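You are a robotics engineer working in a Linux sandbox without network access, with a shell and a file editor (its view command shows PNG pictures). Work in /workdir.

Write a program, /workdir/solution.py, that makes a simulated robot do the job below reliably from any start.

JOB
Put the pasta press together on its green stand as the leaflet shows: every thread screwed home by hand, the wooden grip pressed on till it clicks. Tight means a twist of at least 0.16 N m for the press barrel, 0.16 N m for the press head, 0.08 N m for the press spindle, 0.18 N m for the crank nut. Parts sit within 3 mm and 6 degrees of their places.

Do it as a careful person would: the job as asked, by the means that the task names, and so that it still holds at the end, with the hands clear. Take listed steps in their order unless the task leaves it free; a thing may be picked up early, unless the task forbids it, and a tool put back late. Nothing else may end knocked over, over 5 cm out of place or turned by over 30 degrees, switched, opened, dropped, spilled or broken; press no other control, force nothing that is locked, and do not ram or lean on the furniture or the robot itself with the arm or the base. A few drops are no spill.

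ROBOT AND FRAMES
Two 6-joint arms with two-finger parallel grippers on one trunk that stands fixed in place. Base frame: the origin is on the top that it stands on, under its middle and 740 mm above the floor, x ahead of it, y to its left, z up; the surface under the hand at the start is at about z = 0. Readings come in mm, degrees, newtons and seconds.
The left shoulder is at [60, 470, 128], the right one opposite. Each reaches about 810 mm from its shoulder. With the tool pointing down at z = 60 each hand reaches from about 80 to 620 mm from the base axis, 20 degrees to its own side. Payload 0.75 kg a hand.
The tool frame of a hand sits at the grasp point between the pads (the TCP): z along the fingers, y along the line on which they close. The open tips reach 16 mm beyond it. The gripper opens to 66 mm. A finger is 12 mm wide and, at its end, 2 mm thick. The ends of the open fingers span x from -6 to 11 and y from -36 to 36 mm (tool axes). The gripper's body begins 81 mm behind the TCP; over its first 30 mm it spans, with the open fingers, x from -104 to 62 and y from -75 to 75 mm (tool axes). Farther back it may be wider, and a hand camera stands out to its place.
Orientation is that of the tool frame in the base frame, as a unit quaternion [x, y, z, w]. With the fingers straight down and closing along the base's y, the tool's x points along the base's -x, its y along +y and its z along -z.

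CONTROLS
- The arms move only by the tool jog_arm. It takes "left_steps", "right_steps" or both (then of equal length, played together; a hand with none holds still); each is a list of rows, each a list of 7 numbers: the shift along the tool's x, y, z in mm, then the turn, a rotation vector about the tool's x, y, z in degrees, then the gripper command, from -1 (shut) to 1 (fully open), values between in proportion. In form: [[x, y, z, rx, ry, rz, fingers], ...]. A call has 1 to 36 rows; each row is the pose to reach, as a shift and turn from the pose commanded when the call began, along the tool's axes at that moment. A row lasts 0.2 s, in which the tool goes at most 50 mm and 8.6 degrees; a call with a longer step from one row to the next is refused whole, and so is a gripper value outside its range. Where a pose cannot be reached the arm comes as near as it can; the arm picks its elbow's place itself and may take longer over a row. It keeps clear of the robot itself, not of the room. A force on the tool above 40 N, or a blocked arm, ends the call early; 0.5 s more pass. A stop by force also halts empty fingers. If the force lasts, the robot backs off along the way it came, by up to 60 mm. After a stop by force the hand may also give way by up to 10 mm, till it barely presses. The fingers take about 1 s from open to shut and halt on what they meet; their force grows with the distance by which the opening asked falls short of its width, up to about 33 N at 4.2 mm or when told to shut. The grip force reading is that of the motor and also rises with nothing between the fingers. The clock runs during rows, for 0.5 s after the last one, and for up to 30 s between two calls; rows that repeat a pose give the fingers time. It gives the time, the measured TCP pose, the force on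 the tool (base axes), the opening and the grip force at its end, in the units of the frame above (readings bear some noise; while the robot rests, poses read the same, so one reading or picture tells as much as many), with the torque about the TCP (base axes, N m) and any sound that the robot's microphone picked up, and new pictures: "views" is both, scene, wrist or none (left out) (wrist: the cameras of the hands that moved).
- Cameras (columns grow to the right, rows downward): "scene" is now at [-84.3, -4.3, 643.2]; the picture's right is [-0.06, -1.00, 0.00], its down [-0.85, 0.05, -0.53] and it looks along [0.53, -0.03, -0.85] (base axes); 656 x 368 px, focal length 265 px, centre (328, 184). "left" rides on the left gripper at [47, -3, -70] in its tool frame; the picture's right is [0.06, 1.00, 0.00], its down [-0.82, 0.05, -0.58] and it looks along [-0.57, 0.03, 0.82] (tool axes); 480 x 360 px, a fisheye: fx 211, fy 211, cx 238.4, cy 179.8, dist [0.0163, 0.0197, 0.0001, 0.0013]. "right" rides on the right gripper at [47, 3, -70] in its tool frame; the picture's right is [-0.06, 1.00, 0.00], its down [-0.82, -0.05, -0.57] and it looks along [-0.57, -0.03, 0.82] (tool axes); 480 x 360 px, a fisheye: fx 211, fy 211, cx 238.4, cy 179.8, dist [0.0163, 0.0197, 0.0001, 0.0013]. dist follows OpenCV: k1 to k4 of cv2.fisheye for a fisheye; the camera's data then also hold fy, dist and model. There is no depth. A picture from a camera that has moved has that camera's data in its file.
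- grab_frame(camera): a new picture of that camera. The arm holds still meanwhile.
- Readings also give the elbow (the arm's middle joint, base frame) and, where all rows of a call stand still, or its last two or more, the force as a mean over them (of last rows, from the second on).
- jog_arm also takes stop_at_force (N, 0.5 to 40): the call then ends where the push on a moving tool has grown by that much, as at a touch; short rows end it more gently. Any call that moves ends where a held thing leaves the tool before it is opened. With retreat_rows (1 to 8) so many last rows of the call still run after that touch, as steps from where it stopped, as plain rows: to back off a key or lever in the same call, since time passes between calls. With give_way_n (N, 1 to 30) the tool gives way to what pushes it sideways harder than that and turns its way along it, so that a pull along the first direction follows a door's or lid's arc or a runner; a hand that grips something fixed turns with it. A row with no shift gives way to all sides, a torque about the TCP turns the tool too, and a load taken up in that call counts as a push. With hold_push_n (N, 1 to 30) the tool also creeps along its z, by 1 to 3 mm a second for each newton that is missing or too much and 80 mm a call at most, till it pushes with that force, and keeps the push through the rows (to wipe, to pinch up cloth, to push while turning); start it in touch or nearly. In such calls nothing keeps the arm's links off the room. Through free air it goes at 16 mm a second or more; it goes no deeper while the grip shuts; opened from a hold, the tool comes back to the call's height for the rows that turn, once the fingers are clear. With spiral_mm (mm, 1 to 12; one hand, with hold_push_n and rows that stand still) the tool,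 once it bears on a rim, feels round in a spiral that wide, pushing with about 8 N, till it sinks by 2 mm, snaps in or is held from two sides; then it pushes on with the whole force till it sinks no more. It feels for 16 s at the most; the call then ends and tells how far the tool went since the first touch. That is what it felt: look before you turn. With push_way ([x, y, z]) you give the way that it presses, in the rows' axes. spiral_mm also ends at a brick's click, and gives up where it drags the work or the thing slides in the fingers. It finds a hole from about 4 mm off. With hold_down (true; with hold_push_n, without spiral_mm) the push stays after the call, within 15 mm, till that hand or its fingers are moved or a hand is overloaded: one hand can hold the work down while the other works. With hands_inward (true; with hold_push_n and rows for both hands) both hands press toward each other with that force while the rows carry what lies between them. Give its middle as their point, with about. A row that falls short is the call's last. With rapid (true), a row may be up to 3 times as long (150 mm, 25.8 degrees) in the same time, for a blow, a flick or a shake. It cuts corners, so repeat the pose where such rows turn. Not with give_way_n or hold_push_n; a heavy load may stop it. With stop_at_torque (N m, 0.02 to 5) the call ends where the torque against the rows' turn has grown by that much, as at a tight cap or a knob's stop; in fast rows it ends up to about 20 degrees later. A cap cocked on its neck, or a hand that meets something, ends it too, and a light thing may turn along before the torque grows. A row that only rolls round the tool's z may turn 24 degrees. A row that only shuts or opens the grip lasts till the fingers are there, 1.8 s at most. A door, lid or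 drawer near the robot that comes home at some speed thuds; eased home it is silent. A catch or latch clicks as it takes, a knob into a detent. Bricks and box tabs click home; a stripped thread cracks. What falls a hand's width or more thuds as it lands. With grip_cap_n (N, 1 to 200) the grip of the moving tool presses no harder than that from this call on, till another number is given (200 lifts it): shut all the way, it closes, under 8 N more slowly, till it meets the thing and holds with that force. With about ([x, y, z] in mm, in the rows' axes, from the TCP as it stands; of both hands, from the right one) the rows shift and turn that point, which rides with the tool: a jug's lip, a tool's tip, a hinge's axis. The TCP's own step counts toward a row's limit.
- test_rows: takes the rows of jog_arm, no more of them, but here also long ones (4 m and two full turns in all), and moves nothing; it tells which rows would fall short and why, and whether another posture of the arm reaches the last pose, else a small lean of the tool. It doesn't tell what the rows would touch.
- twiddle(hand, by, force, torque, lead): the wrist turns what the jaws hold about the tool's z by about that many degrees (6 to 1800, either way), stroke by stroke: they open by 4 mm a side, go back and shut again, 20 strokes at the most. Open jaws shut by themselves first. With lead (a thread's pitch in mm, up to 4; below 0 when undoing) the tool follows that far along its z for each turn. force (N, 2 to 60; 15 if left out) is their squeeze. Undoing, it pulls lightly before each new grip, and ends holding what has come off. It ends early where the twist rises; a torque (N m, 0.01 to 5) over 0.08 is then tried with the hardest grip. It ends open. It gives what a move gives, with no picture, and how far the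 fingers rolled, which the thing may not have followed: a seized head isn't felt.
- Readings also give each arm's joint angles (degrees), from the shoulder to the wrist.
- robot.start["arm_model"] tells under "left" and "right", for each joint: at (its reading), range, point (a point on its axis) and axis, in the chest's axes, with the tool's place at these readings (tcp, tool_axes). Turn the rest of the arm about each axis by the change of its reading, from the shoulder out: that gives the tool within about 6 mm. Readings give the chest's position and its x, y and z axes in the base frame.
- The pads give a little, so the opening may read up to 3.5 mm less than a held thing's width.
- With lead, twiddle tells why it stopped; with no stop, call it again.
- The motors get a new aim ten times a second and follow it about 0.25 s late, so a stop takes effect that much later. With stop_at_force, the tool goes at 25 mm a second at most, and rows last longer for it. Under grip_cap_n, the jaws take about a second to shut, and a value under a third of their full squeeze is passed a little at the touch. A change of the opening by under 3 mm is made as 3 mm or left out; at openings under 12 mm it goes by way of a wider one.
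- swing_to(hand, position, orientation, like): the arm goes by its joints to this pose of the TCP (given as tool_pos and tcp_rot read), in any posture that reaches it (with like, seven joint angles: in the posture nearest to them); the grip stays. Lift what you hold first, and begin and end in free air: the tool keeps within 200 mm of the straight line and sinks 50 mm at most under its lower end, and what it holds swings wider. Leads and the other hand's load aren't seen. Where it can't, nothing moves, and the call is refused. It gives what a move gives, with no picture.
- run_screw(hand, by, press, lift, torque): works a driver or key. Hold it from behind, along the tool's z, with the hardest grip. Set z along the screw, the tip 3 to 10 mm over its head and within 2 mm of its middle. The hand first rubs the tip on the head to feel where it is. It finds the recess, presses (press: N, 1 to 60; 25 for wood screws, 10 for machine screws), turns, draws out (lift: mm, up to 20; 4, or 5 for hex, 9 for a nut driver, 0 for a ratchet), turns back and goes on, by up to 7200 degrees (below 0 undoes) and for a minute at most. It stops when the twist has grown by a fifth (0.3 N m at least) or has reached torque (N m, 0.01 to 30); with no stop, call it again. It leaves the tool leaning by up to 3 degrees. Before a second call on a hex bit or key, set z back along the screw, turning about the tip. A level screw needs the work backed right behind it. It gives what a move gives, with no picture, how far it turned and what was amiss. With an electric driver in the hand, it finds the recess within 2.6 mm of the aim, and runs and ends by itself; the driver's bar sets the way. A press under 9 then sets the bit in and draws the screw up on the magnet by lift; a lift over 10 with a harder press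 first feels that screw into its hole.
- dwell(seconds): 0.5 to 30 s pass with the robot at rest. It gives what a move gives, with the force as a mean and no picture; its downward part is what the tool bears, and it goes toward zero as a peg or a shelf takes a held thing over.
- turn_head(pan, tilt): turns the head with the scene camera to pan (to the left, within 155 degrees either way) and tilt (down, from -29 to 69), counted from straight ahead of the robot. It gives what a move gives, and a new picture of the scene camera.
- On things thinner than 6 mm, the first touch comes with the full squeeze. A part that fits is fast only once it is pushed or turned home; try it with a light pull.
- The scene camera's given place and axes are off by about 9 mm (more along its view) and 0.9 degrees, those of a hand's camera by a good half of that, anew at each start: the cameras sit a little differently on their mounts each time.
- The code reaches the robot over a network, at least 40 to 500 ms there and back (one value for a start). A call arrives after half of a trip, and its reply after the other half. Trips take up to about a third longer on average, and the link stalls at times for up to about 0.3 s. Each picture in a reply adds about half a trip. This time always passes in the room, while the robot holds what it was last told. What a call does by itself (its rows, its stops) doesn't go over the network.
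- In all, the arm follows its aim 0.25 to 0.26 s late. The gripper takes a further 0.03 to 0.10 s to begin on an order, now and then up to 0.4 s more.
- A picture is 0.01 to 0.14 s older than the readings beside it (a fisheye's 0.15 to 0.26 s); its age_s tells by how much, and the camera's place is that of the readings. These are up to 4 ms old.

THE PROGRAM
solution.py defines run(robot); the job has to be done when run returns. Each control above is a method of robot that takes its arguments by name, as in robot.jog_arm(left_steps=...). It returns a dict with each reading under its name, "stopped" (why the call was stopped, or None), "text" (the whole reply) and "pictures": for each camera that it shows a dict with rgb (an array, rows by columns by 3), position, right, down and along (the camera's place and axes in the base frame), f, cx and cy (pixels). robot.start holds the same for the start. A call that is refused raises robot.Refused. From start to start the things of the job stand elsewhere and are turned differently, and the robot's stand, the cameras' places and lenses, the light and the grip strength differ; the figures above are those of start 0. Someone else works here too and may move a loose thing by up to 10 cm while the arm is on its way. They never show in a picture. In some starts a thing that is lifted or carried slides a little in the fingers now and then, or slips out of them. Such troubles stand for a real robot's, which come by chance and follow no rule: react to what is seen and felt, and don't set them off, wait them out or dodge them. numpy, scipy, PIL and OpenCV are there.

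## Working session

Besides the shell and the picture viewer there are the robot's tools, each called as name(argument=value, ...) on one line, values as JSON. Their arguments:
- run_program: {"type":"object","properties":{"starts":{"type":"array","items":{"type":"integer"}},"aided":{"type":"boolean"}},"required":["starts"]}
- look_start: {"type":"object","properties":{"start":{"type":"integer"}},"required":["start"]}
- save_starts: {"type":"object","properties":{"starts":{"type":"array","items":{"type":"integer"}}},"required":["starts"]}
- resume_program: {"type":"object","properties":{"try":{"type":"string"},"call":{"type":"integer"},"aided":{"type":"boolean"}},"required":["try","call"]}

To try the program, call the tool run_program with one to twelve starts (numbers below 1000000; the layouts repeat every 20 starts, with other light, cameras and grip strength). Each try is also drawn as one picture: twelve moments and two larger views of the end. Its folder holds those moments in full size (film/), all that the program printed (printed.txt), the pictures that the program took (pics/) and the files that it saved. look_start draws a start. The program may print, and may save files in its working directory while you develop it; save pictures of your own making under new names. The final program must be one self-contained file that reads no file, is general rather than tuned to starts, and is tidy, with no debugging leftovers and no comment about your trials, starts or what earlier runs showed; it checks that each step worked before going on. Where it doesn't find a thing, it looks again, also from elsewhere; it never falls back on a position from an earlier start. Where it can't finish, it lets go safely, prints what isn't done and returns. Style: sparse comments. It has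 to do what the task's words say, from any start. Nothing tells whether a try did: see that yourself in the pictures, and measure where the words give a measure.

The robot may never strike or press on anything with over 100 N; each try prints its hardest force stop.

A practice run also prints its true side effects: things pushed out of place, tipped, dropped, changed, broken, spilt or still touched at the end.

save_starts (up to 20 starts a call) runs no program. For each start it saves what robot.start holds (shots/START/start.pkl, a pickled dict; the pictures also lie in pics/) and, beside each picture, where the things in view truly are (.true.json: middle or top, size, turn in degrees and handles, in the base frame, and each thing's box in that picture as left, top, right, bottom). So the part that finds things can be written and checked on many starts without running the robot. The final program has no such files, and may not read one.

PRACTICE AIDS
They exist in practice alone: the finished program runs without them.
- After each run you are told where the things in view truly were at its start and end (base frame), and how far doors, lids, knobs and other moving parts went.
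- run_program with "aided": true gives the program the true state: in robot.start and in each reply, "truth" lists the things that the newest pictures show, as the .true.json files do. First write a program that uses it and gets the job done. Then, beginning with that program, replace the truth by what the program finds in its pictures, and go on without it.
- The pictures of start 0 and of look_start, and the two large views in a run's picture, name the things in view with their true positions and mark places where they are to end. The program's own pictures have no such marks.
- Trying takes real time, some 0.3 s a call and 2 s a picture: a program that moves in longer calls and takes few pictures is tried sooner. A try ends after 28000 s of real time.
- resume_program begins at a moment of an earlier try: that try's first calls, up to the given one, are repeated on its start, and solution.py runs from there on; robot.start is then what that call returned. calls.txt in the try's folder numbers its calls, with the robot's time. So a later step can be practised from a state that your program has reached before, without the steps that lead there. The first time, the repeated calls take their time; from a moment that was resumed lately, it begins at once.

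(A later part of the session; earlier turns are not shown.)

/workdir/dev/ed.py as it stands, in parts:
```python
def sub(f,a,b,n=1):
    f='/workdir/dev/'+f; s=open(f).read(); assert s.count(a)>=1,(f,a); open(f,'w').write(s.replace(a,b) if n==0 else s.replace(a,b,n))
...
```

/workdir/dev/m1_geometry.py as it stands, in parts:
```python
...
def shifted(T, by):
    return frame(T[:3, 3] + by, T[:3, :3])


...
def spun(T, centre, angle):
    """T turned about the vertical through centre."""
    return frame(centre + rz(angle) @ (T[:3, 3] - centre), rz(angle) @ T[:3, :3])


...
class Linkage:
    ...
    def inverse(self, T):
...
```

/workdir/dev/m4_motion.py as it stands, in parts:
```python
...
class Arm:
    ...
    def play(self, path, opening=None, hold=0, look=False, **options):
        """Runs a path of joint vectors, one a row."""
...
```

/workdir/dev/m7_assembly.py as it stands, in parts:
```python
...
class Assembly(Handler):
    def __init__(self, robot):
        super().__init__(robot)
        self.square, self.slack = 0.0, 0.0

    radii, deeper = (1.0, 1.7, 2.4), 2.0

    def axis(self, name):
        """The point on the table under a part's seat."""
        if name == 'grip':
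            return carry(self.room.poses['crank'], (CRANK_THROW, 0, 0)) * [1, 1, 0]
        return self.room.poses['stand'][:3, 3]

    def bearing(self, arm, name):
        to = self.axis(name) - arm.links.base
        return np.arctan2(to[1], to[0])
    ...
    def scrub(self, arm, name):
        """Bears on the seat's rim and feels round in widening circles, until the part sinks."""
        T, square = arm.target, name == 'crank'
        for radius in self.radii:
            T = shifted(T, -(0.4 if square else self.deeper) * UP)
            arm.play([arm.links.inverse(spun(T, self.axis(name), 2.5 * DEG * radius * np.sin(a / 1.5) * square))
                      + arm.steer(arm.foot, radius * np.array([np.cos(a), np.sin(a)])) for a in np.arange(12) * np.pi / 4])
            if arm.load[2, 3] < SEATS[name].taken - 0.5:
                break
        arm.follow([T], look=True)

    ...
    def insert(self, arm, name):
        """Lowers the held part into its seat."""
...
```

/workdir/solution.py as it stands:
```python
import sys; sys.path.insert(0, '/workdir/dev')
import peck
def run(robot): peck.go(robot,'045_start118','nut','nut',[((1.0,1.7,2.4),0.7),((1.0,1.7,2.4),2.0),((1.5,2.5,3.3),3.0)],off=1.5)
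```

```bash
cd /workdir && cat dev/m6_handling.py
```

```text
from m5_survey import *


# ---------------------------------------------------------------- picking up and putting down

PAD = np.array([2.0, 0.0, 10.0])
STEEPEST = 52

# Where the pads take a part, as (width, height up its axis): when it stands, when it lies, and if need be.
HOLDS = {
    'die': [(40.6, 14), (40.6, 13), (40.6, 8)],
    'barrel': [(44, 78), (44, 50), (45, 94), (58, 6)],
    'piston': [(36.8, 45), (36.8, 42), (36.8, 15)],
    'head': [(56.5, 11), (56.5, 11)],
    'spindle': [(24.2, 50), (24.2, 50), (12.5, 25)],
    'nut': [(24, 10.5), (24, 10), (24, 6)],
    'grip': [(23.2, 38), (23.2, 38)],
}
CRANK_HOLDS = [(17.5, frame((25, 0, 9.5))), (17.5, frame((48, 0, 9.5))), (9, frame((42, 0, 4.5), rx(90 * DEG)))]
CRANK_SETTINGS = [(0,), (-62,), (0, 50), (0, -50)]

# The tool's pose in the part's frame, the width held, the fingers' lean from the part's axis, their opening before.
Grasp = namedtuple('Grasp', 'pose width lean opening')


def hand_at(point, azimuth, lean, roll=0.0):
    """The tool's pose with the pads at a point."""
    R = pointing(azimuth, lean) @ rz(roll)
    return frame(point - R @ PAD, R)


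def heading(T):
    """The azimuth that a tool's fingers lean toward."""
    return np.arctan2(-T[0, 1], T[1, 1])


def steepness(T):
    """Degrees by which a tool's fingers are off straight down."""
    return 180 - tilt_of(T) / DEG


def tidy(name, T):
    """A resting part's pose with its free turn fixed: x along the base's if it stands, else downward."""
    tilt = tilt_of(T) / DEG
    if name == 'crank':
        return frame(T[:3, 3], rz(yaw_of(T))) if tilt < 8 else T
    if not 8 < tilt < 172:
        return frame(T[:3, 3], ry(np.pi * (tilt > 90)))
    return frame(T[:3, 3], rz(np.arctan2(T[1, 2], T[0, 2])) @ ry(tilt * DEG))


@lru_cache(None)
def family(name, lying, shifting):
    """All grasps that may seat a part, or that may at least shift it."""
    if name == 'crank':
        holds, azimuths = (CRANK_HOLDS, (0, 180)) if shifting else (CRANK_HOLDS[:1], (0,))
    else:
        holds = [(width, frame(z * UP)) for width, z in (HOLDS[name] if shifting else [HOLDS[name][lying]])]
        azimuths = range(0, 360, 15)
    leans = range(0, 181, 10) if shifting else range(0, 36, 5) if name == 'crank' else range(15, 76, 5)
    found = []
    for (width, at), lean, roll in product(holds, leans, (0, 180) if shifting else (0,)):
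        poses = [at @ hand_at(0, azimuth * DEG, lean * DEG, roll * DEG) for azimuth in azimuths]
        if SHAPES[name].distance(carry(poses[0], fingers(round(width + 5)).cloud)).min() > 0:
            found += [Grasp(T, width, lean, min(OPEN, width + 18)) for T in poses]
    return found


def setting(name, grasp):
    """The best way to set a part down in a grasp, as (cost, its pose). From the odd ones the crank tips over flat."""
    options = []
    for rank, way in enumerate(CRANK_SETTINGS if name == 'crank' else LOOSE[name][1][:2]):
        for spin in (0,) if name == 'crank' else np.array([0, np.pi]) - heading(grasp):
            rest = at_rest(name, *way) @ frame(R=rz(spin))
            steep = steepness(rest @ grasp)
            if steep < 100:
                rest[2, 3] += max(0, 1 - carry(rest @ grasp, fingers(30).cloud)[:, 2].min())
                low = carry(rest @ grasp, GRIPPER.cloud)[:, 2].min() < 9 or steep > STEEPEST + 3
                options.append((3 * min(rank, 1) + rank + (steep / 60) ** 2 + 20 * low, rest))
    return min(options, key=lambda option: option[0], default=(np.inf, None))


def grasps(name, pose, floor, shifting):
    """(cost, grasp) for those grasps of a resting part that come from above and stay off the floor."""
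    tilt, down, found = tilt_of(pose) / DEG, -pose[2, :3], []
    for grasp in family(name, int(tilt > 45), shifting):
        steep, across = steepness(pose @ grasp.pose), grasp.pose[:3, 1]
        skew = abs(np.arcsin(down @ across)) / DEG
        if steep > STEEPEST or skew > 46:
            continue
        for cost, opening in ((0, grasp.opening), (0.7, min(OPEN, grasp.width + 8))):
            room = carry(pose @ grasp.pose, fingers(round(opening)).cloud)[:, 2].min() - floor
            sink = min(room - 0.3, grasp.width / 7 * np.sin(tilt * DEG))
            if sink < -2:
                continue
            T = shifted(grasp.pose, sink * (down - across * (down @ across)))
            if shifting:
                cost += (steep / 45) ** 2 + ((carry(T, PAD) - SHAPES[name].middle) ** 2).sum() / 40 ** 2 + setting(name, T)[0]
            else:
                cost += ((grasp.lean - 20 - 0.39 * tilt) / 25) ** 2
            found.append((cost + (skew / 18) ** 2, grasp._replace(pose=T, opening=opening)))
    return found


def strain(arm, poses):
    """How near an arm comes to its joints' limits, or to a grasp that has failed; infinite beyond the limits."""
    path = np.array([arm.links.inverse(T) for T in poses])
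    slack = np.minimum(path - JOINT_LOW, JOINT_HIGH - path).min(0)
    if slack.min() < 0:
        return np.inf
    return ((np.clip(1 - slack / (20 * DEG), 0, 1) ** 2).sum() + (path ** 2).max(0) @ [0, 0, 0, 0.3, 0, 0.03]
            + sum(np.abs(path[0] - q).max() < 8 * DEG for q in arm.failed))


def approach(T):
    return [backed(T, by) for by in (0, 25, 60)]


class Handler(Cell):
    def __init__(self, robot):
        super().__init__(robot)
        self.built = []

    def crowding(self, arm, poses, opening, skip):
        """How near a hand comes to other things in these poses; infinite if too near."""
        body = arm.clearance([arm.links.inverse(T) for T in poses], GRIPPER.cloud)
        if body < 7:
            return np.inf
        tips = self.room.clearance(np.vstack([carry(T, fingers(round(opening)).cloud) for T in poses]), skip, table=False)
        return np.inf if tips < -1 else max(0, 1 - body / 30) + max(0, 1 - tips / 12) + max(0, 3 - tips)

    def cheapest(self, options, skip=()):
        """The best of (cost, arm, the hand's poses, its opening, result), as (cost, arm, result), or None."""
        options = [(cost + strain(arm, poses), arm, poses, *rest) for cost, arm, poses, *rest in options if cost < np.inf]
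        best = None
        for cost, arm, poses, opening, result in sorted(options, key=lambda option: option[0]):
            if cost >= (best[0] if best else np.inf):
                break
            cost += self.crowding(arm, poses, opening, skip)
            if cost < (best[0] if best else np.inf):
                best = (cost, arm, result)
        return best

    def best_grasp(self, name, pose, onward=None):
        """The best hand and grasp for a part; onward(arm, grasp) is the cost of what follows."""
        floor = self.room.floor(carry(pose, SHAPES[name].middle))
        options = [(cost + (onward(arm, grasp) if onward else 0), arm, approach(pose @ grasp.pose), grasp.opening, grasp)
                   for cost, grasp in grasps(name, pose, floor, onward is None) for arm in self.arms]
        return self.cheapest(options, [name])

    def refit(self, arm, name, slack):
        """Checks a part's place in the arm's last view, and looks for it there if it has gone."""
        poses = self.room.poses
        like, pose = self.confirm(name, poses[name], [arm.view], slack)
        if like is not None and like > 0.55:
            poses[name] = tidy(name, pose)
            return
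        self.room.forget(name)
        self.locate([name], [arm.view], 0.82)
        raise Trouble(f'the {name} is not where it was')

    def glance(self, arm, name):
        """Notes other things that have turned up in the arm's last view."""
        self.locate([other for other in LOOSE if other not in (name, 'spindle', *self.built)], [arm.view], 0.72)

    def in_hand(self, arm):
        """Measures how the held part sits in the fingers, in the arm's last view."""
        name, tool = arm.held, arm.view.tool
        pad, axes, others, fits = carry(tool, PAD), tool[:3, :3], self.room.bodies([name]), []
        for pivot, slip in [(0, 0)] + [(p, s) for s in (0, 6, -6) for p in (10, -10, 22, -22, 0, 36, -36)]:
            guess = tool @ frame(PAD, ry(pivot * DEG)) @ frame(-PAD) @ inv(arm.grasp)
            guess = shifted(guess, -slip * guess[:3, 2])
            basis = spread(np.array([1.5, 0.5, 1.5]), np.array([0.7, 3.0, 0.7]), axes, about=pad - guess[:3, 3])
            fits.append(Fit(arm.view, SHAPES[name], guess, basis, others, reach=12))
            if fits[0].score > 0.75 and fits[0].surprise < 3:
                break
        fit = max(fits, key=lambda fit: fit.score)
        if fit.score < 0.65:
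            raise Trouble(f'the {name} cannot be made out in the fingers')
        arm.grasp = inv(fit.pose) @ tool
        return fit

    def pick(self, arm, name, grasp):
        poses = self.room.poses
        self.use(arm)
        arm.failed.append(arm.links.inverse(poses[name] @ grasp.pose))
        arm.travel(backed(poses[name] @ grasp.pose, 60), opening=grasp.opening, look=True)
        self.refit(arm, name, 2)
        self.glance(arm, name)
        if self.crowding(arm, approach(poses[name] @ grasp.pose)[:2], arm.opening, [name]) == np.inf:
            raise Trouble(f'something is in the way of the {name}')
        arm.line(backed(poses[name] @ grasp.pose, 22), 9, look=True)
        self.refit(arm, name, 1)
        T = poses[name] @ grasp.pose
        arm.settle(backed(T, 20), PAD, 1.5, 4)
        arm.line(shifted(T, UP), 4)
        arm.settle(T, PAD, 1.0, 1.5)
        arm.grip(0)
        part = poses[name]
        self.room.forget(name)
        if abs(arm.gap - grasp.width) > 3.5:
            raise Trouble(f'the fingers missed the {name}')
        held = inv(arm.tool) @ part
        held[1, 3] -= carry(held, carry(grasp.pose, PAD))[1]
        arm.held, arm.grasp, arm.width = name, inv(held), arm.gap
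        off = shifted(T, 12 * UP)
        arm.follow(slide(T, off, 4) + slide(off, backed(off, 45), 9), look=True)
        self.in_hand(arm)
        arm.failed.pop()

    def free_place(self, arm, name, onward):
        """A clear place on the table for the held part, from which its next grasp is a good one."""
        here, rest, best, tried = arm.load[:2, 3], setting(name, arm.grasp)[1], (np.inf, None), 0
        spots = sorted(((x, y) for x in range(130, 451, 40) for y in range(-280, 361, 40)),
                       key=lambda spot: np.linalg.norm(spot - here) + 2 * np.hypot(spot[0] - 230, spot[1]))
        for spot in spots if rest is not None else ():
            if (np.linalg.norm(spot - self.room.poses['stand'][:2, 3]) < 135
                    or self.room.clearance(np.array([[*spot, 10.0]]), table=False) < 35):
                continue
            for yaw in np.arange(0, 360, 30) * DEG:
                pose = frame((*spot, 0), rz(yaw)) @ rest
                cost = strain(arm, approach(pose @ arm.grasp))
                if cost > min(best[0], 2) or self.room.clearance(carry(pose, SHAPES[name].cloud), table=False) < 22:
                    continue
                cost += self.crowding(arm, approach(pose @ arm.grasp), min(OPEN, arm.width + 14), [name])
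                if cost < best[0]:
                    then = self.best_grasp(name, tidy(name, pose), onward)
                    best = min(best, (cost + (then[0] if then else 6), pose), key=lambda option: option[0])
            tried += best[1] is not None
            if best[0] < 1.2 + 0.3 * tried:
                break
        if best[1] is None:
            raise Trouble(f'there is no free place for the {name}')
        return best[1]

    def put_down(self, arm, onward=None):
        """Sets the held part on the table, if it can in the way it usually rests."""
        name = arm.held
        for _ in range(3):
            pose = self.free_place(arm, name, onward)
            arm.travel(shifted(pose @ arm.grasp, 50 * UP), look=True)
            with suppress(Trouble):
                self.in_hand(arm)
            self.glance(arm, name)
            if self.room.clearance(carry(pose, SHAPES[name].cloud), table=False) > 15:
                break
        T = pose @ arm.grasp
        arm.line(shifted(T, 8 * UP), 8)
        arm.settle(shifted(T, 7 * UP), PAD, 3, 2)
        arm.line(shifted(T, -1.5 * UP), 2.5)
        self.room.poses[name] = tidy(name, frame((*arm.load[:2, 3], pose[2, 3]), pose[:3, :3]))
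        self.let_go(arm, backed(T, 55))
        if name == 'crank' and tilt_of(pose) > 8 * DEG:
            self.room.forget(name)

    def let_go(self, arm, away):
        arm.held = None
        arm.grip(min(OPEN, arm.width + 14))
        arm.line(away, 8, look=True)

    def resting(self, name):
        """A part's pose, after a search if it is not known."""
        poses = self.room.poses
        if name not in poses:
            self.search(name)
        poses[name] = tidy(name, poses[name])
        return poses[name]

    def pushes(self, name):
        """Options for pushing a part 45 mm along the table with the shut fingertips."""
        room, shape, pose = self.room, SHAPES[name], self.room.poses[name]
        cloud, middle = carry(pose, shape.cloud), carry(pose, shape.middle)
        for angle in np.arange(0, 360, 20) * DEG:
            way = rz(angle)[:, 0]
            gaps = [room.clearance(cloud + by * way, [name], table=False) for by in (0, 12, 25, 45)]
            if min(gaps) < min(gaps[0], 0) - 1.5:
                continue
            then = self.best_grasp(name, shifted(pose, 45 * way))
            cost = min(then[0] if then else 12, 12) - gaps[-1] / 10
            for extra, z in ((0, room.floor(middle) + 5.5), (1, cloud[:, 2].max() - 4)):
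                X = np.r_[middle[:2], z] - 100 * way
                reach = shape.enter(carry(inv(pose), X), (way @ pose[:3, :3])[None])[0]
                for azimuth, lean in product(range(0, 360, 30), (10, 25, 40)) if reach < np.inf else ():
                    R = pointing(azimuth * DEG, lean * DEG)
                    T = frame(X + (reach - 9) * way - R @ (3.8, 0, 16), R)
                    if shape.distance(carry(inv(pose) @ T, fingers(0).cloud)).min() > 1:
                        path = [shifted(T, 45 * UP), T, shifted(T, 52 * way)]
                        yield from ((cost + extra + (lean / 50) ** 2, arm, path, 0, path) for arm in self.arms)

    def nudge(self, name):
        plan = self.cheapest(self.pushes(name), [name])
        if plan is None:
            self.room.forget(name)
            raise Trouble(f'no hand can take the {name} where it lies')
        _, arm, (over, behind, end) = plan
        self.use(arm)
        arm.travel(over, opening=0)
        arm.line(shifted(behind, 2 * UP), 5)
        arm.settle(behind, PAD, 2.0, 1.5)
        arm.line(end, 2.5)
        self.room.poses[name][:3, 3] += end[:3, 3] - behind[:3, 3]
        self.room.forget(name)
        arm.line(shifted(end, 45 * UP), 8)

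    def shift(self, name, onward=None):
        """Moves a part to a better place on the table."""
        plan = self.best_grasp(name, self.resting(name))
        if plan is None:
            return self.nudge(name)
        self.pick(plan[1], name, plan[2])
        self.put_down(plan[1], onward)

    def fetch(self, name, onward):
        """Takes a part in a grasp that suits what follows, by way of the table if need be. Returns the arm."""
        for patience in (1.5, 3.0, np.inf, np.inf, np.inf):
            pose = self.resting(name)
            plan = self.best_grasp(name, pose, onward)
            detour = None if plan and plan[0] < patience else self.best_grasp(name, pose)
            if plan and (detour is None or plan[0] < detour[0] + patience - 0.3):
                self.pick(plan[1], name, plan[2])
                return plan[1]
            self.shift(name, onward)
        raise Trouble(f'the {name} cannot be taken the right way')
```

```bash
cd /workdir && cat dev/m5_survey.py dev/full.py dev/tracer.py dev/build.py
```

```text
from m4_motion import *


# ---------------------------------------------------------------- looking round

ALL_ROUND = np.arange(0, 360, 6) * DEG


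class Cell:
    """The two arms and what they know of the room."""

    def __init__(self, robot):
        self.robot, self.room = robot, Room()
        self.arms = [Arm(robot, self.room, hand) for hand in SIDE]
        self.views = []
        self.arms[0].other, self.arms[1].other = self.arms[::-1]

    def park(self, arm):
        side = SIDE[arm.hand]
        arm.travel(frame((280, 435 * side, 250), pointing(-9 * DEG * side, 10 * DEG)))
        arm.parked = True

    def use(self, arm):
        """Clears the other arm away, unless it holds something."""
        if not arm.other.parked and not arm.other.held:
            self.park(arm.other)

    def look_at(self, arm, X, distance, elevation, swing=0, past=()):
        """A view with X in the free part of the picture, from about this side and past these bodies, or None."""
        to = X - shoulder(arm.hand)
        for lower, extra in () if arm.held else product((0, 12, -12, 25), (0, -20, 20, -45, 45, -80, 80)):
            azimuth, down = np.arctan2(to[1], to[0]) + (swing + extra) * DEG, min(elevation - lower, 90) * DEG
            R = pointing(azimuth, 77 * DEG - down)
            eye = X - distance * rz(azimuth) @ [np.cos(down), 0, -np.sin(down)]
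            T = frame(eye - R @ arm.mount[:3, 3], R)
            q = arm.links.inverse(T)
            if leeway(q) < 0 or any(shape.distance(carry(inv(at), np.linspace(X, eye, 20)[2:])).min() < 3 for shape, at in past):
                continue
            if arm.clearance([q], arm.cloud(OPEN), arm.other.bodies() if arm.other.held else ()) > 30:
                self.use(arm)
                if arm.route(T, OPEN):
                    with suppress(Trouble):
                        arm.travel(T, opening=OPEN, look=True)
                        return arm.view
                    arm.draw_back()
                    break
        return None

    def overview(self, arm, lane):
        self.use(arm)
        for x, lean in ((390, 22), (290, 3), (190, -10)):
            T = frame((x, lane * SIDE[arm.hand], 250), pointing(0, lean * DEG))
            q = arm.links.inverse(T)
            if leeway(q) > 0 and arm.clearance([q], arm.cloud()) > 10:
                arm.travel(T, opening=OPEN, look=True)
                self.views.append(arm.view)

    def find_stand(self):
        for lane in (200, 90, 310):
            first = len(self.views)
            for arm in self.arms:
                self.overview(arm, lane)
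            fits = [fit for fit in map(spot_stand, self.views[first:]) if fit and fit.score > 0.6 and fit.count > 60]
            if fits:
                return fits
        raise Trouble('the green stand is nowhere to be seen')

    def survey(self):
        """Finds the stand, and calibrates both arms on it and on their own fingertips."""
        poses = self.room.poses
        poses['leaflet'] = frame((440, 0, 0))
        fits = self.find_stand()
        tips = [Fit(view, fingertips(view.gap), view.tool, spread(5, 0.7), reach=24, hidden=False) for view in self.views]
        tips = [fit for fit in tips if fit.score > 0.8]
        best = max(fits, key=lambda fit: fit.score * fit.count).pose
        poses['stand'] = frame(best[:3, 3] * [1, 1, 0], rz(wrap(yaw_of(best), np.pi)))
        fits = [fit for fit in fits if np.linalg.norm(between(fit.pose, best)[:2]) < 70]
        for fit in fits:
            fit.pose = fit.pose @ frame(R=rz(np.pi * round((yaw_of(fit.pose) - yaw_of(poses['stand'])) / np.pi)))
        for arm in self.arms[::-1]:
            for distance, elevation, swing in ((300, 65, 0), (240, 75, 70), (200, 45, 45), (230, 35, 0), (200, 50, -45),
                                               (240, 75, -80), (190, 65, -10)):
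                poses['stand'] = self.recalibrate(fits, tips)
                view = self.look_at(arm, poses['stand'][:3, 3] + 35 * UP, distance, elevation, swing)
                if view:
                    self.views.append(view)
                    fit = Fit(view, SHAPES['stand'], poses['stand'], spread(8, 3), reach=12)
                    fit = fit if fit.score > 0.7 else spot_stand(view)
                    if fit and fit.score > 0.7 and abs(between(fit.pose, poses['stand'])[5]) < 0.3:
                        fits.append(fit)
        poses['stand'] = self.recalibrate(fits, tips)
        fits = [Fit(view, SHAPES['stand'], poses['stand'], spread(4, 1)) for view in self.views]
        fits = [fit for fit in fits if fit.score > 0.7 and fit.count > 40]
        if any(sum(fit.view.arm is arm for fit in fits) < 3 for arm in self.arms):
            raise Trouble('the cameras cannot be calibrated on the stand')
        poses['stand'] = self.recalibrate(fits, tips)
        self.room.low[:2], self.room.high[:2] = poses['stand'][:2, 3] + [(-1000, -695), (380, 695)]
        leaflet = spot_leaflet(self.views[:8], self.room.bodies(['leaflet']))
        if leaflet is not None:
            poses['leaflet'] = leaflet
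        self.locate(list(LOOSE), self.views)

    def recalibrate(self, fits, tips):
        stand = calibrate(self.arms, self.room.poses['stand'], fits, tips)
        for view in self.views:
            view.place()
        return stand

    def confirm(self, name, pose, views, slack=1.0):
        """The likeness of a thing at about this pose over the views that show the place, and its fitted pose."""
        shape, others, good, marks = SHAPES[name], self.room.bodies([name]), [], []
        middle = carry(pose, shape.middle)
        if name == 'spindle':
            yaw = np.arctan2(pose[1, 2], pose[0, 2])
            return spot_spindle(views, self.room.cover([name]), self.room.floor, middle[:2], (5 * slack,) * 2,
                                yaw + np.linspace(-5, 5, 7) * slack * DEG, 1.0)
        basis = spread((2 * slack, 2 * slack, 0.8), (0.3, 0.3, 3 * slack), about=middle - pose[:3, 3])
        for view in views:
            far = np.linalg.norm(middle - view.eye)
            if far < 480 and view.inside(view.project(middle)):
                fit = Fit(view, shape, pose, basis, others, reach=12 if far < 100 * slack else 6)
                like, part = likeness(name, fit)
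                if part > 0.4:
                    marks.append((like, (part / far) ** 2))
                    good += [fit] * int(like > 0.45)
        return (np.average([m[0] for m in marks], weights=[m[1] for m in marks]) if marks else None,
                fuse(good) if good else pose)

    def locate(self, names, views, least=0.66):
        """Enters those of the things into the room that the views show in a place not yet taken."""
        poses, others = self.room.poses, self.room.bodies()
        frees = [view.free(others) for view in views]
        for name in sorted(names, key=lambda name: (name == 'spindle', -SHAPES[name].size)):
            if name == 'spindle':
                score, pose = spot_spindle(views, self.room.bodies(), self.room.floor, (280, 0), (330, 520), ALL_ROUND)
                if score > 0.68:
                    poses[name] = pose
                continue
            found = [c for view, free in zip(views, frees) for c in spot(view, name, others, free)]
            tried = []
            for like, fit in sorted(found, key=lambda c: -c[0]):
                ends = carry(fit.pose, [(0, 0, 0), 2 * fit.shape.middle])
                fresh = all(np.abs(ends - earlier).max() > 12 for _, _, earlier in tried)
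                near = name not in poses or np.linalg.norm((fit.pose - poses[name])[:3, 3]) < 140
                if like > 0.45 and len(tried) < 4 and fresh and near and self.room.clearance(ends.mean(0)[None], table=False) > 0:
                    score, pose = self.confirm(name, fit.pose, views)
                    tried.append((score or 0, pose, ends))
            score, pose, _ = max(tried, key=lambda t: t[0], default=(0, None, None))
            if score > least:
                poses[name] = pose

    def view_of(self, X, distance, elevation, swing):
        """An unhindered view of a place by the nearer hand or else the other, or None."""
        arms = sorted(self.arms, key=lambda arm: -SIDE[arm.hand] * X[1])
        past = [(shape, T) for shape, T in self.room.bodies() if shape.distance(carry(inv(T), X[None]))[0] > 0]
        return next(filter(None, (self.look_at(arm, X, distance, elevation, swing, past) for arm in arms)), None)

    def examine(self, name, place):
        """Looks closely at a place, and enters a thing into the room if it lies there, in whatever way."""
        room, views = self.room, []
        for elevation, swing in ((85, 0), (55, 50), (55, -50), (45, 0)):
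            view = len(views) < 3 and self.view_of(place + 14 * UP, 190, elevation, swing)
            if view and all(np.linalg.norm(view.eye - other.eye) > 30 for other in views):
                views.append(view)
        if not views:
            return False
        if name == 'spindle':
            like, pose = spot_spindle(views, room.cover(), room.floor, place[:2], (25, 25), ALL_ROUND, 1.5)
        else:
            view, slope = max(views, key=lambda view: unit(view.eye - place)[2]), np.zeros(3)
            centres = [ground.mean(0) for ground in blots(view, name, view.free(room.cover()), place[2] + 16, 0.6)]
            centre = min(centres, key=lambda centre: np.linalg.norm(centre - place), default=np.inf)
            if np.linalg.norm(centre - place) < 55:
                slope = (view.eye - centre) / (view.eye - centre)[2] - UP
                level = room.floor(centre) if place[2] < 40 else place[2]
                place = centre + (slope + UP) * (level - centre[2])
            like, pose = spot_anyhow(views, name, room.bodies(), place, slope)
        if like > 0.62:
            room.poses[name] = pose
        return like > 0.62

    def hints(self, name, view, cover):
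        """Places in a view where a thing may be."""
        if name == 'spindle':
            score, pose = spot_spindle([view], cover, self.room.floor, view.eye[:2], (260, 260), ALL_ROUND)
            centres = [carry(pose, SHAPES[name].middle)] * int(score > 0.55)
        else:
            centres = [ground.mean(0) for ground in blots(view, name, cv2.erode(view.free(cover), np.ones((5, 5))), 16, 0.6)]
        return [np.r_[X[:2], self.room.floor(X)] for X in centres]

    def search(self, name):
        """Looks the table over for a thing, outward from where it was last seen."""
        room, examined = self.room, []
        near = room.last_seen.get(name, room.poses['stand'][:3, 3]) * [1, 1, 0]
        grid = np.array([(x, y, 22.0) for x in range(-30, 671, 50) for y in range(-500, 551, 50)])
        for distance, swing in ((270, 0), (200, 60)):
            todo = np.array([room.clearance(X[None], ['holder'], table=False) > 5 for X in grid])
            while todo.any():
                index = np.argmin(np.linalg.norm(grid - near, axis=1) + 1e6 * ~todo)
                view, todo[index] = self.view_of(grid[index], distance, 82, swing), False
                if view is None:
                    continue
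                self.locate([other for other in LOOSE if other not in room.poses and other != name], [view])
                for place in sorted(self.hints(name, view, room.cover()), key=lambda X: np.linalg.norm(X - near))[:3]:
                    if all(np.linalg.norm(place - other) > 25 for other in examined):
                        examined.append(place)
                        if self.examine(name, place):
                            return
                free = cv2.erode(view.free(room.cover()), np.ones((25, 25)))
                seen = sample(free, view.project(grid)[:, None])[:, 0, 0] > 0.9
                todo &= ~seen | (np.linalg.norm(grid - view.eye, axis=1) > 1.35 * distance)
            examined.clear()
        raise DeadEnd(f'the {name} is nowhere to be seen')
import sys; sys.path.insert(0, '/workdir/dev')
import m7_assembly as M, tracer as T

def run(robot):
    M.run(T.install(M, robot))
"""dev only: wraps the program's methods, writes trace.txt, saves states"""
import sys; sys.path.insert(0,'/workdir/dev')
import pickle, glob, time, traceback, re
import numpy as np
from logger import Log
from devtools import NAME
np.set_printoptions(precision=1, suppress=True, linewidth=200)
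LONG={v:k for k,v in NAME.items()}
def install(M,robot,first=0,save=True):
    L=Log(robot,first); f=open('trace.txt','w'); A=M.Assembly; DEG=M.DEG
    def say(*a): print(L.n,f"{L.last.get('t',0):.0f}s",*a,file=f,flush=True)
    L.say=say
    def tr(name):
        t=L.truth.get(LONG[name]); return f"true {t['centre']} y{t['yaw']:.0f} t{t['tilt']}" if t else ''
    def wrap(cls,meth,after=None,before=None):
        old=getattr(cls,meth)
        def new(self,*a,**k):
            if before: before(self,*a,**k)
            try: r=old(self,*a,**k)
            except M.Trouble as e:
                if not getattr(e,'said',0): say('TROUBLE in',meth,':',e); print(f'[{L.n} {meth}: {e}]',end=' '); e.said=1
                raise
            if after: after(self,r,*a,**k)
            return r
        setattr(cls,meth,new)
    def dump(c,tag):
        if not save: return
        V=c.views; c.views=[]; W=[a.view for a in c.arms]; c.robot=None
        for a in c.arms: a.robot=None; a.view=None
        pickle.dump((c,L.truth,L.n),open(f'state_{tag}.pkl','wb')); c.views=V; c.robot=L
        for a,w in zip(c.arms,W): a.robot=L; a.view=w
    def tag(t): L.tag=t
    def rel(c,name,T): return T[:3,3]-c.axis(name)
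    lean=lambda T: round(np.degrees(np.arccos(np.clip(-T[2,2],-1,1))))
    tilt=lambda T: round(np.degrees(np.arccos(np.clip(T[2,2],-1,1))),1)
    wrap(A,'survey',lambda c,r:(say('survey',{k:(v[:2,3]).round().tolist() for k,v in c.room.poses.items()},'missing',[n for n in M.LOOSE if n not in c.room.poses]),dump(c,'survey')))
    wrap(A,'mount',lambda c,r,n:say('DONE',n,tr(n)),lambda c,n:(dump(c,f'{n}_{L.n}'),say('MOUNT',n),tag(n)))
    wrap(A,'search',lambda c,r,n:(say('found',n,c.room.poses[n][:3,3],tr(n)),print(f'[{L.n} found {n} t{tilt(c.room.poses[n]):.0f}]',end=' ')))
    wrap(A,'pick',lambda c,r,a,n,g:say('picked',n,a.hand,'lean',g.lean,'steep',lean(c.room.last_pose@g.pose),'open',g.opening,'gap',a.gap,'force',L.last[a.hand+'_grip_force'],'pad',M.carry(a.grasp,M.PAD),'lean now',lean(a.grasp)),lambda c,a,n,g:(setattr(c.room,'last_pose',c.room.poses[n]),say('pick',n,a.hand,c.room.poses[n][:3,3],'tilt',tilt(c.room.poses[n]),'q',a.links.inverse(c.room.poses[n]@g.pose)/DEG)))
    wrap(A,'examine',lambda c,r,n,p:say('  examine',n,p,r and (M.carry(c.room.poses[n],M.SHAPES[n].middle),tilt(c.room.poses[n])),tr(n)))
    wrap(A,'nudge',lambda c,r,n:(say('nudged',n,c.room.last_seen[n]),print(f'[{L.n} nudged {n}]',end=' ')))
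    wrap(A,'refit'); wrap(A,'free_place'); wrap(A,'strokes',lambda c,r,n:say('strokes',n,r[0].hand,np.array(r[1:])/DEG))
    wrap(A,'put_down',lambda c,r,a,o=None:say('put down',M.carry(a.tool,M.PAD)))
    wrap(A,'confirm',lambda c,r,n,p,V,s=1:len(V)==1 and say('  confirm',n,r[0] and round(r[0],2),r[1] is not None and M.between(p,r[1])[:3]))
    def inhand(c,r,a):
        say('  in hand',a.held,f'{r.score:.2f} n{r.count} s{r.surprise:.1f}','pad',M.carry(a.grasp,M.PAD),'lean',lean(a.grasp),'foot',rel(c,a.held,r.pose) if a.held!='grip' or 'crank' in c.built else '','tilt',tilt(r.pose),'F',a.force,tr(a.held))
    wrap(A,'in_hand',inhand)
    wrap(A,'sight_seat',lambda c,r,v,n,o:say('  seat',r))
    def measured(c,r,a,w,n):
        if w:
            f,h=c.dev; say('  side',f'{f.score:.2f} n{f.count} s{f.surprise:.1f}','foot',a.load[:3,3]-r,'tilt',tilt(a.load),'pad',M.carry(a.grasp,M.PAD),'lean',lean(a.grasp))
            import devtools,cv2
            u=lambda v,X:v.project(X).clip([70,80],[410,280])
            ims=[devtools.draw(x.view,[x],3,(*(u(x.view,X)-[70,80]),*(u(x.view,X)+[70,80])),f'{L.n} {n}',flip=True) for x in (h,f) for X in [M.carry(x.pose,x.shape.middle*[0,0,.7])]]
            cv2.imwrite(f'm_{L.n:03d}.png',np.hstack([np.array(i)[:478,:418] for i in ims])[...,::-1])
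    wrap(A,'measure',measured)
    wrap(M.Arm,'lower',lambda a,r,T,p:say('  lowered',L.n-a.n0,M.carry(T,p)-M.carry(a.tool,p)),lambda a,*x:setattr(a,'n0',L.n))
    wrap(A,'sunk',lambda c,r,a,w,n:(say(' sunk',r,'head',round(M.heading(a.tool)/DEG),'aim z',(a.target@M.inv(a.grasp))[2,3].round(1)),r or save and print(f'[{n} hung]',end=' ')))
    wrap(A,'insert',lambda c,r,a,n:say('inserted',n,rel(c,n,a.load),'q',a.joints/DEG))
    wrap(A,'sight_part',lambda c,r,v,n,h:say('  sight',n,f'{r.score:.2f} n{r.count}',rel(c,n,r.pose),'tilt',tilt(r.pose),tr(n)))
    wrap(A,'sight_crank',lambda c,r:say('crank slack',round(c.slack/DEG,1),round(M.yaw_of(c.room.poses['crank'])/DEG,1),tr('crank'))); wrap(A,'inspect'); wrap(A,'inspect_piston'); wrap(A,'screw',None,lambda c,n:dump(c,f'{n}_screw_{L.n}'))
    wrap(A,'find_square',lambda c,r:say('square',round(c.square/DEG,1),tr('spindle')))
    wrap(A,'press',lambda c,r,*a:say('pressed'),lambda c,n,*a:dump(c,f'{n}_press_{L.n}')); wrap(A,'press_crank'); wrap(A,'press_grip')
    wrap(M.Arm,'travel')
    def settled(a,r,T,p,across=1.0,height=2.0):
        m=M.carry(T,p)-M.carry(a.tool,p); n=L.n-a.n0
        if n>3 or np.linalg.norm(m[:2])>across or abs(m[2])>height: say('  settle',n,m,across,height)
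    wrap(M.Arm,'settle',settled,lambda a,*x,**k:setattr(a,'n0',L.n))
    def played(a,r,path,opening=None,hold=0,look=False,**o):
        s=[l for l in a.text.split('\n') if not l.startswith(('t:','left_','right_','chest','head pan','left joints','right joints')) and l.strip() and not l.startswith(('stops so far','hardest press'))]
        if 'stop_at_torque' in o: say('  stroke',round(M.heading(a.tool)/DEG),'pad',M.carry(a.tool,M.PAD),'Tz',a.torque[2],'F',a.force,'gap',a.gap,' '.join(s)[:60])
        elif s: say('  text',' '.join(s)[:200])
        if hold==2: say('  push tip',M.carry(a.tool,M.TIP),'F',a.force)
    wrap(M.Arm,'play',played)
    return L
def restore(L,run,tag):
    c,truth,n=pickle.load(open(sorted(glob.glob(f'/workdir/runs/{run}/state_{tag}*.pkl'))[0],'rb'))
    L.truth={**truth,**L.truth}; L.n=n; c.robot=L
    for a in c.arms:
        a.robot=L
        if not hasattr(a,'width'): a.width=a.gap
        if not hasattr(a,'failed'): a.failed=[]
        if not hasattr(a,'parked'): a.parked=c.busy is not a
    c.arms[0].other,c.arms[1].other=c.arms[::-1]
    if not hasattr(c.room,'last_seen'): c.room.last_seen={}
    s=c.room.poses['stand'][:3,3]; c.room.low=s+(-1000,-695,0); c.room.high=s+(380,695,2000)
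    if not hasattr(c,'slack'): c.slack=0.
    c.room.fixtures=type(c.room)().fixtures
    if not hasattr(c.room,'heard'): c.room.heard=''
    return c
"""dev only: concatenates the modules into one file"""
import glob,re,sys
HEAD='''"""Puts the pasta press together on its stand.

The hand cameras are calibrated on the stand. Each part is then found by fitting its shape to their pictures,
picked up, lowered into its seat while the other hand's camera watches, and screwed or pressed home.
"""
'''
parts=[]
for f in sorted(glob.glob('/workdir/dev/m[1-7]_*.py')):
    s=open(f).read(); s=re.sub(r'^from m\d_\w+ import \*\n+','',s); s=re.sub(r'.*# DEV\n','',s); parts.append(s.strip('\n'))
open(sys.argv[1] if len(sys.argv)>1 else '/workdir/solution.py','w').write(HEAD+'\n\n\n'.join(parts)+'\n')
```

```bash
cd /workdir && ls dev/old dev/old/c && grep -n "def scrub" -A16 dev/old/c/m7_assembly.py; grep -n "def insert" -A45 dev/old/c/m7_assembly.py | head -70; ls runs | tail -20
```

```text
dev/old:
a
b
c
data0.pkl
data1.pkl
data2.pkl
m1_geometry.py
m2_shapes.py
m3_vision.py
m4_motion.py
m5_survey.py
m6_handling.py
m7_assembly.py
models0.py
sets.pkl
t1.py
t10.py
t11.py
t12.py
t2.py
t3.py
t4.py
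t5.py
t6.py
t7.py
t8.py
t9.py

dev/old/c:
m1_geometry.py
m2_shapes.py
m3_vision.py
m4_motion.py
m5_survey.py
m6_handling.py
m7_assembly.py
100:    def scrub(self, arm, name, T):
101-        """Bears lightly on the seat's rim and feels round for the way in."""
102-        path = slide(arm.target, T, 1e9) * 30
103-        for i, pose in enumerate(path):
104-            radius = 2.4 * min((i + 1) / 24, (29 - i) / 5)
105-            twist = 6 * DEG * np.sin(0.45 * i) * radius / 2.4 * (name == 'crank')
106-            path[i] = (arm.links.inverse(spun(pose, self.axis(name), twist))
107-                       + arm.steer(arm.foot, radius * np.array([np.cos(0.8 * i), np.sin(0.8 * i)])))
108-        arm.play(path, look=True)
109-
110-    def insert(self, arm, name):
111-        """Lowers the held part into its seat."""
112-        seat, berth = SEATS[name], self.berth(arm, name, arm.grasp, arm.width)
113-        if berth is None:
114-            raise Trouble(f'the {name} has turned in the fingers')
115-
116-        def hand(z):
110:    def insert(self, arm, name):
111-        """Lowers the held part into its seat."""
112-        seat, berth = SEATS[name], self.berth(arm, name, arm.grasp, arm.width)
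113-        if berth is None:
114-            raise Trouble(f'the {name} has turned in the fingers')
115-
116-        def hand(z):
117-            return frame(place + z * UP, rz(berth[2])) @ arm.grasp
118-
119-        place = self.axis(name)
120-        arm.travel(hand(seat.rim + 24), look=True)
121-        watcher = self.watch(arm, name)
122-        for ahead, aside in PECKS:
123-            place = self.measure(arm, watcher, name)
124-            if strain(arm, [hand(seat.rim)]) == np.inf:
125-                raise Trouble(f'the {name} has turned in the fingers')
126-            arm.line(hand(seat.rim + 14), 5)
127-            arm.settle(hand(seat.rim + 13), arm.foot, 2.0, 3.5)
128-            arm.look()
129-            place = self.measure(arm, watcher, name) + rz(heading(arm.tool)) @ [ahead, aside, 0]
130-            arm.settle(hand(arm.load[2, 3]), arm.foot, 1.5, 3.5)
131-            arm.lower(hand(seat.rim + 1.5), arm.foot)
132-            bottom = max(seat.low - 2, seat.rim - 6)
133-            arm.line(shifted(arm.target, (bottom - arm.load[2, 3]) * UP), 1.5, look=True)
134-            if not self.sunk(arm, watcher, name):
135-                self.scrub(arm, name, shifted(arm.target, -UP))
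136-                if not self.sunk(arm, watcher, name):
137-                    arm.line(shifted(arm.target, 30 * UP), 4, look=True)
138-                    continue
139-            if seat.low < bottom:
140-                arm.line(shifted(arm.target, (seat.low - bottom) * UP), 3)
141-            return
142-        raise Trouble(f'the {name} does not go into its seat')
143-
144-    def sight_part(self, view, name, heights):
145-        """The best fit of a part at its seat, from guesses at these heights."""
146-        others, fits, R = self.room.bodies([name]), [], self.room.poses[name][:3, :3]
147-        for z in heights:
148-            tilt = (0.3, 5, 1) if name == 'crank' else 0.5
149-            fits.append(Fit(view, SHAPES[name], frame(self.axis(name) + z * UP, R), spread((0.6, 0.6, 2), tilt, R), others))
150-        return max(fits, key=lambda fit: fit.score)
151-
152-    def inspect(self, name, heights, view=None):
153-        """Measures how high a part sits at its seat, from elsewhere if this view does not show it."""
154-        poses, middle = self.room.poses, self.axis(name) + (heights[0] + SHAPES[name].middle[2]) * UP
155-        for swing in (None, 30, -30):
040_start100
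041_start100
042_start105
043_start106
043_start107
043_start108
043_start110
043_start111
043_start112
044_start108
045_start109
045_start113
045_start114
045_start115
045_start116
045_start117
045_start118
045_start119
046_start118
047_start118
```

```bash
cd /workdir && mkdir -p dev/old/d && cp dev/m[1-7]_*.py dev/old/d/ && python3 - <<'E'
import sys; sys.path.insert(0,'dev')
from ed import *
f='dev/m7_assembly.py'
sub(f,'''    radii, deeper = (1.0, 1.7, 2.4), 2.0

''','')
sub(f,'''        """Bears on the seat's rim and feels round in widening circles, until the part sinks."""
        T, square = arm.target, name == 'crank'
        for radius in self.radii:
            T = shifted(T, -(0.4 if square else self.deeper) * UP)
            arm.play([arm.links.inverse(spun(T, self.axis(name), 2.5 * DEG * radius * np.sin(a / 1.5) * square))
''','''        """Bears on the seat's rim and feels round in widening circles until the part sinks. The crank is rocked too."""
        T = arm.target
        radii, deeper, rock = ((1.0, 1.7, 2.4), 0.4, 2.5 * DEG) if name == 'crank' else ((1.5, 2.5, 3.3), 3.0, 0)
        for radius in radii:
            T = shifted(T, -deeper * UP)
            arm.play([arm.links.inverse(spun(T, self.axis(name), rock * radius * np.sin(a / 1.5)))
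''')
E
cat dev/ed.py; sed -n 95,112p dev/m7_assembly.py; cp dev/full.py solution.py; nproc; free -g
```

```text
def sub(f,a,b,n=1):
    f='/workdir/dev/'+f; s=open(f).read(); assert s.count(a)>=1,(f,a); open(f,'w').write(s.replace(a,b) if n==0 else s.replace(a,b,n))
def cut(f,a,b,new):
    f='/workdir/dev/'+f; s=open(f).read(); i=s.index(a); j=s.index(b,i) if b else len(s); open(f,'w').write(s[:i]+new+s[j:])
            self.dev = fit, held  # DEV
            if fit.score > 0.6:
                arm.grasp = inv(shifted(fit.pose, -gauge)) @ arm.tool
        return self.axis(name) + own

    def sunk(self, arm, watcher, name):
        """Whether the held part's foot has gone into its seat."""
        place = self.measure(arm, watcher, name)
        foot = arm.load[:3, 3] - place
        return foot[2] < SEATS[name].taken and np.linalg.norm(foot[:2]) < 3

    def scrub(self, arm, name):
        """Bears on the seat's rim and feels round in widening circles, until the part sinks."""
        T, square = arm.target, name == 'crank'
        for radius in self.radii:
            T = shifted(T, -(0.4 if square else self.deeper) * UP)
            arm.play([arm.links.inverse(spun(T, self.axis(name), 2.5 * DEG * radius * np.sin(a / 1.5) * square))
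                      + arm.steer(arm.foot, radius * np.array([np.cos(a), np.sin(a)])) for a in np.arange(12) * np.pi / 4])
2
               total        used        free      shared  buff/cache   available
Mem:               3           0           3           0           0           3
Swap:              0           0           0Traceback (most recent call last):
  File "<stdin>", line 4, in <module>
  File "/workdir/dev/ed.py", line 2, in sub
    f='/workdir/dev/'+f; s=open(f).read(); assert s.count(a)>=1,(f,a); open(f,'w').write(s.replace(a,b) if n==0 else s.replace(a,b,n))
                           ~~~~^^^
FileNotFoundError: [Errno 2] No such file or directory: '/workdir/dev/dev/m7_assembly.py'
```

```bash
cd /workdir && python3 - <<'E'
import sys; sys.path.insert(0,'dev')
from ed import *
f='m7_assembly.py'
sub(f,'''    radii, deeper = (1.0, 1.7, 2.4), 2.0

''','')
sub(f,'''        """Bears on the seat's rim and feels round in widening circles, until the part sinks."""
        T, square = arm.target, name == 'crank'
        for radius in self.radii:
            T = shifted(T, -(0.4 if square else self.deeper) * UP)
            arm.play([arm.links.inverse(spun(T, self.axis(name), 2.5 * DEG * radius * np.sin(a / 1.5) * square))
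''','''        """Bears on the seat's rim and feels round in widening circles until the part sinks. The crank is rocked too."""
        T = arm.target
        radii, deeper, rock = ((1.0, 1.7, 2.4), 0.4, 2.5 * DEG) if name == 'crank' else ((1.5, 2.5, 3.3), 3.0, 0)
        for radius in radii:
            T = shifted(T, -deeper * UP)
            arm.play([arm.links.inverse(spun(T, self.axis(name), rock * radius * np.sin(a / 1.5)))
''')
E
sed -n 100,114p dev/m7_assembly.py; python3 dev/build.py && python3 -c "import solution" && wc solution.py && awk 'length>125' solution.py
```

```text
        place = self.measure(arm, watcher, name)
        foot = arm.load[:3, 3] - place
        return foot[2] < SEATS[name].taken and np.linalg.norm(foot[:2]) < 3

    def scrub(self, arm, name):
        """Bears on the seat's rim and feels round in widening circles until the part sinks. The crank is rocked too."""
        T = arm.target
        radii, deeper, rock = ((1.0, 1.7, 2.4), 0.4, 2.5 * DEG) if name == 'crank' else ((1.5, 2.5, 3.3), 3.0, 0)
        for radius in radii:
            T = shifted(T, -deeper * UP)
            arm.play([arm.links.inverse(spun(T, self.axis(name), rock * radius * np.sin(a / 1.5)))
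                      + arm.steer(arm.foot, radius * np.array([np.cos(a), np.sin(a)])) for a in np.arange(12) * np.pi / 4])
            if arm.load[2, 3] < SEATS[name].taken - 0.5:
                break
        arm.follow([T], look=True)
 2007 12500 99773 solution.py
                    Hull([(x, y * side, z) for x, y in ((0, 8.9), (85.5, 8.9), (88, 6.4)) for side in (-1, 1) for z in (0, 9)])],
        detours = [[], [np.r_[goal[0], start[1:]]], [np.r_[start[0], goal[1:]]]] + [stops for by in (50, 100, 170) for stops in (
            if leeway(q) < 0 or any(shape.distance(carry(inv(at), np.linspace(X, eye, 20)[2:])).min() < 3 for shape, at in past):
                if like > 0.45 and len(tried) < 4 and fresh and near and self.room.clearance(ends.mean(0)[None], table=False) > 0:
                cost += (steep / 45) ** 2 + ((carry(T, PAD) - SHAPES[name].middle) ** 2).sum() / 40 ** 2 + setting(name, T)[0]
            arm.follow([hand(first - a, turned + a / (2 * np.pi)) for a in np.linspace(0, angle, int(angle / (7 * DEG)) + 2)[1:]],
```

run_program(starts=[120,121,135])

```text
start 120: the program ran to its end; ended at 1450 s after 585 calls; force stops 0; side effects: none; picture: runs/048_start120/film.png
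truly, at the start (base frame, mm): spaghetti die middle [434.0, 326.0, 8.0], turned 26.0 degrees; blue piston middle [279.0, 239.0, 31.0], turned -145.0 degrees; press crank middle [485.0, -53.0, 17.0], turned -72.0 degrees; press barrel middle [202.0, 147.0, 27.0], turned 4.0 degrees; press head middle [200.0, -122.0, 17.0], turned 103.0 degrees; press spindle middle [467.0, 89.0, 13.0], turned -24.0 degrees; crank nut middle [429.0, -314.0, 7.0], turned 126.0 degrees; wooden crank grip middle [187.0, -266.0, 12.0], turned 170.0 degrees; spindle holder middle [420.0, -170.0, 16.0], turned -90.0 degrees; pasta press leaflet middle [641.0, -103.0, 133.0], turned -88.0 degrees
truly, at the end (base frame, mm): press crank middle [368.0, -52.0, 246.0], turned -61.0 degrees; press barrel middle [350.0, -20.0, 136.0], turned -14.0 degrees; press head middle [350.0, -20.0, 194.0], turned 136.0 degrees; press spindle middle [350.0, -20.0, 212.0], turned -61.0 degrees; crank nut middle [350.0, -20.0, 248.0], turned 106.0 degrees; wooden crank grip middle [386.0, -87.0, 267.0], turned -117.0 degrees; spindle holder middle [420.0, -170.0, 16.0], turned -90.0 degrees
The pasta press is put together.

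start 121: the program ran to its end; ended at 1367 s after 650 calls; force stops 0; side effects: none; picture: runs/048_start121/film.png
truly, at the start (base frame, mm): spaghetti die middle [367.0, 308.0, 8.0], turned 45.0 degrees; blue piston middle [239.0, -33.0, 31.0], turned -123.0 degrees; press crank middle [97.0, -129.0, 17.0], turned -97.0 degrees; press barrel middle [486.0, 39.0, 27.0], turned -167.0 degrees; press head middle [226.0, 132.0, 17.0], turned 117.0 degrees; press spindle middle [219.0, -219.0, 13.0], turned 117.0 degrees; crank nut middle [520.0, -179.0, 7.0], turned -18.0 degrees; wooden crank grip middle [291.0, -210.0, 12.0], turned 73.0 degrees; spindle holder middle [420.0, -70.0, 16.0], turned -90.0 degrees; pasta press leaflet middle [664.0, -10.0, 133.0], turned -90.0 degrees
truly, at the end (base frame, mm): press crank middle [347.0, 44.0, 246.0], turned -95.0 degrees; press barrel middle [350.0, 80.0, 136.0], turned 9.0 degrees; press head middle [350.0, 80.0, 194.0], turned 173.0 degrees; press spindle middle [350.0, 80.0, 212.0], turned 86.0 degrees; crank nut middle [350.0, 80.0, 248.0], turned -64.0 degrees; wooden crank grip middle [343.0, 4.0, 267.0], turned -96.0 degrees
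The pasta press is put together.

start 135: the program ran to its end; ended at 1370 s after 579 calls; force stops 0; side effects: none; picture: runs/048_start135/film.png
truly, at the start (base frame, mm): spaghetti die middle [430.0, 111.0, 8.0], turned 112.0 degrees; blue piston middle [117.0, 223.0, 31.0], turned -95.0 degrees; press crank middle [134.0, -123.0, 17.0], turned 54.0 degrees; press barrel middle [349.0, 445.0, 27.0], turned 103.0 degrees; press head middle [153.0, 82.0, 17.0], turned 153.0 degrees; press spindle middle [237.0, 304.0, 13.0], turned -76.0 degrees; crank nut middle [41.0, 88.0, 7.0], turned -78.0 degrees; wooden crank grip middle [405.0, -219.0, 12.0], turned -5.0 degrees; spindle holder middle [370.0, -20.0, 16.0], turned -90.0 degrees; pasta press leaflet middle [578.0, 133.0, 133.0], turned -92.0 degrees
truly, at the end (base frame, mm): press crank middle [312.0, 96.0, 246.0], turned -71.0 degrees; press barrel middle [300.0, 130.0, 136.0], turned -100.0 degrees; press head middle [300.0, 130.0, 194.0], turned 158.0 degrees; press spindle middle [300.0, 130.0, 212.0], turned 21.0 degrees; crank nut middle [300.0, 130.0, 248.0], turned -75.0 degrees; wooden crank grip middle [325.0, 58.0, 267.0], turned -126.0 degrees
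The pasta press is put together.
```

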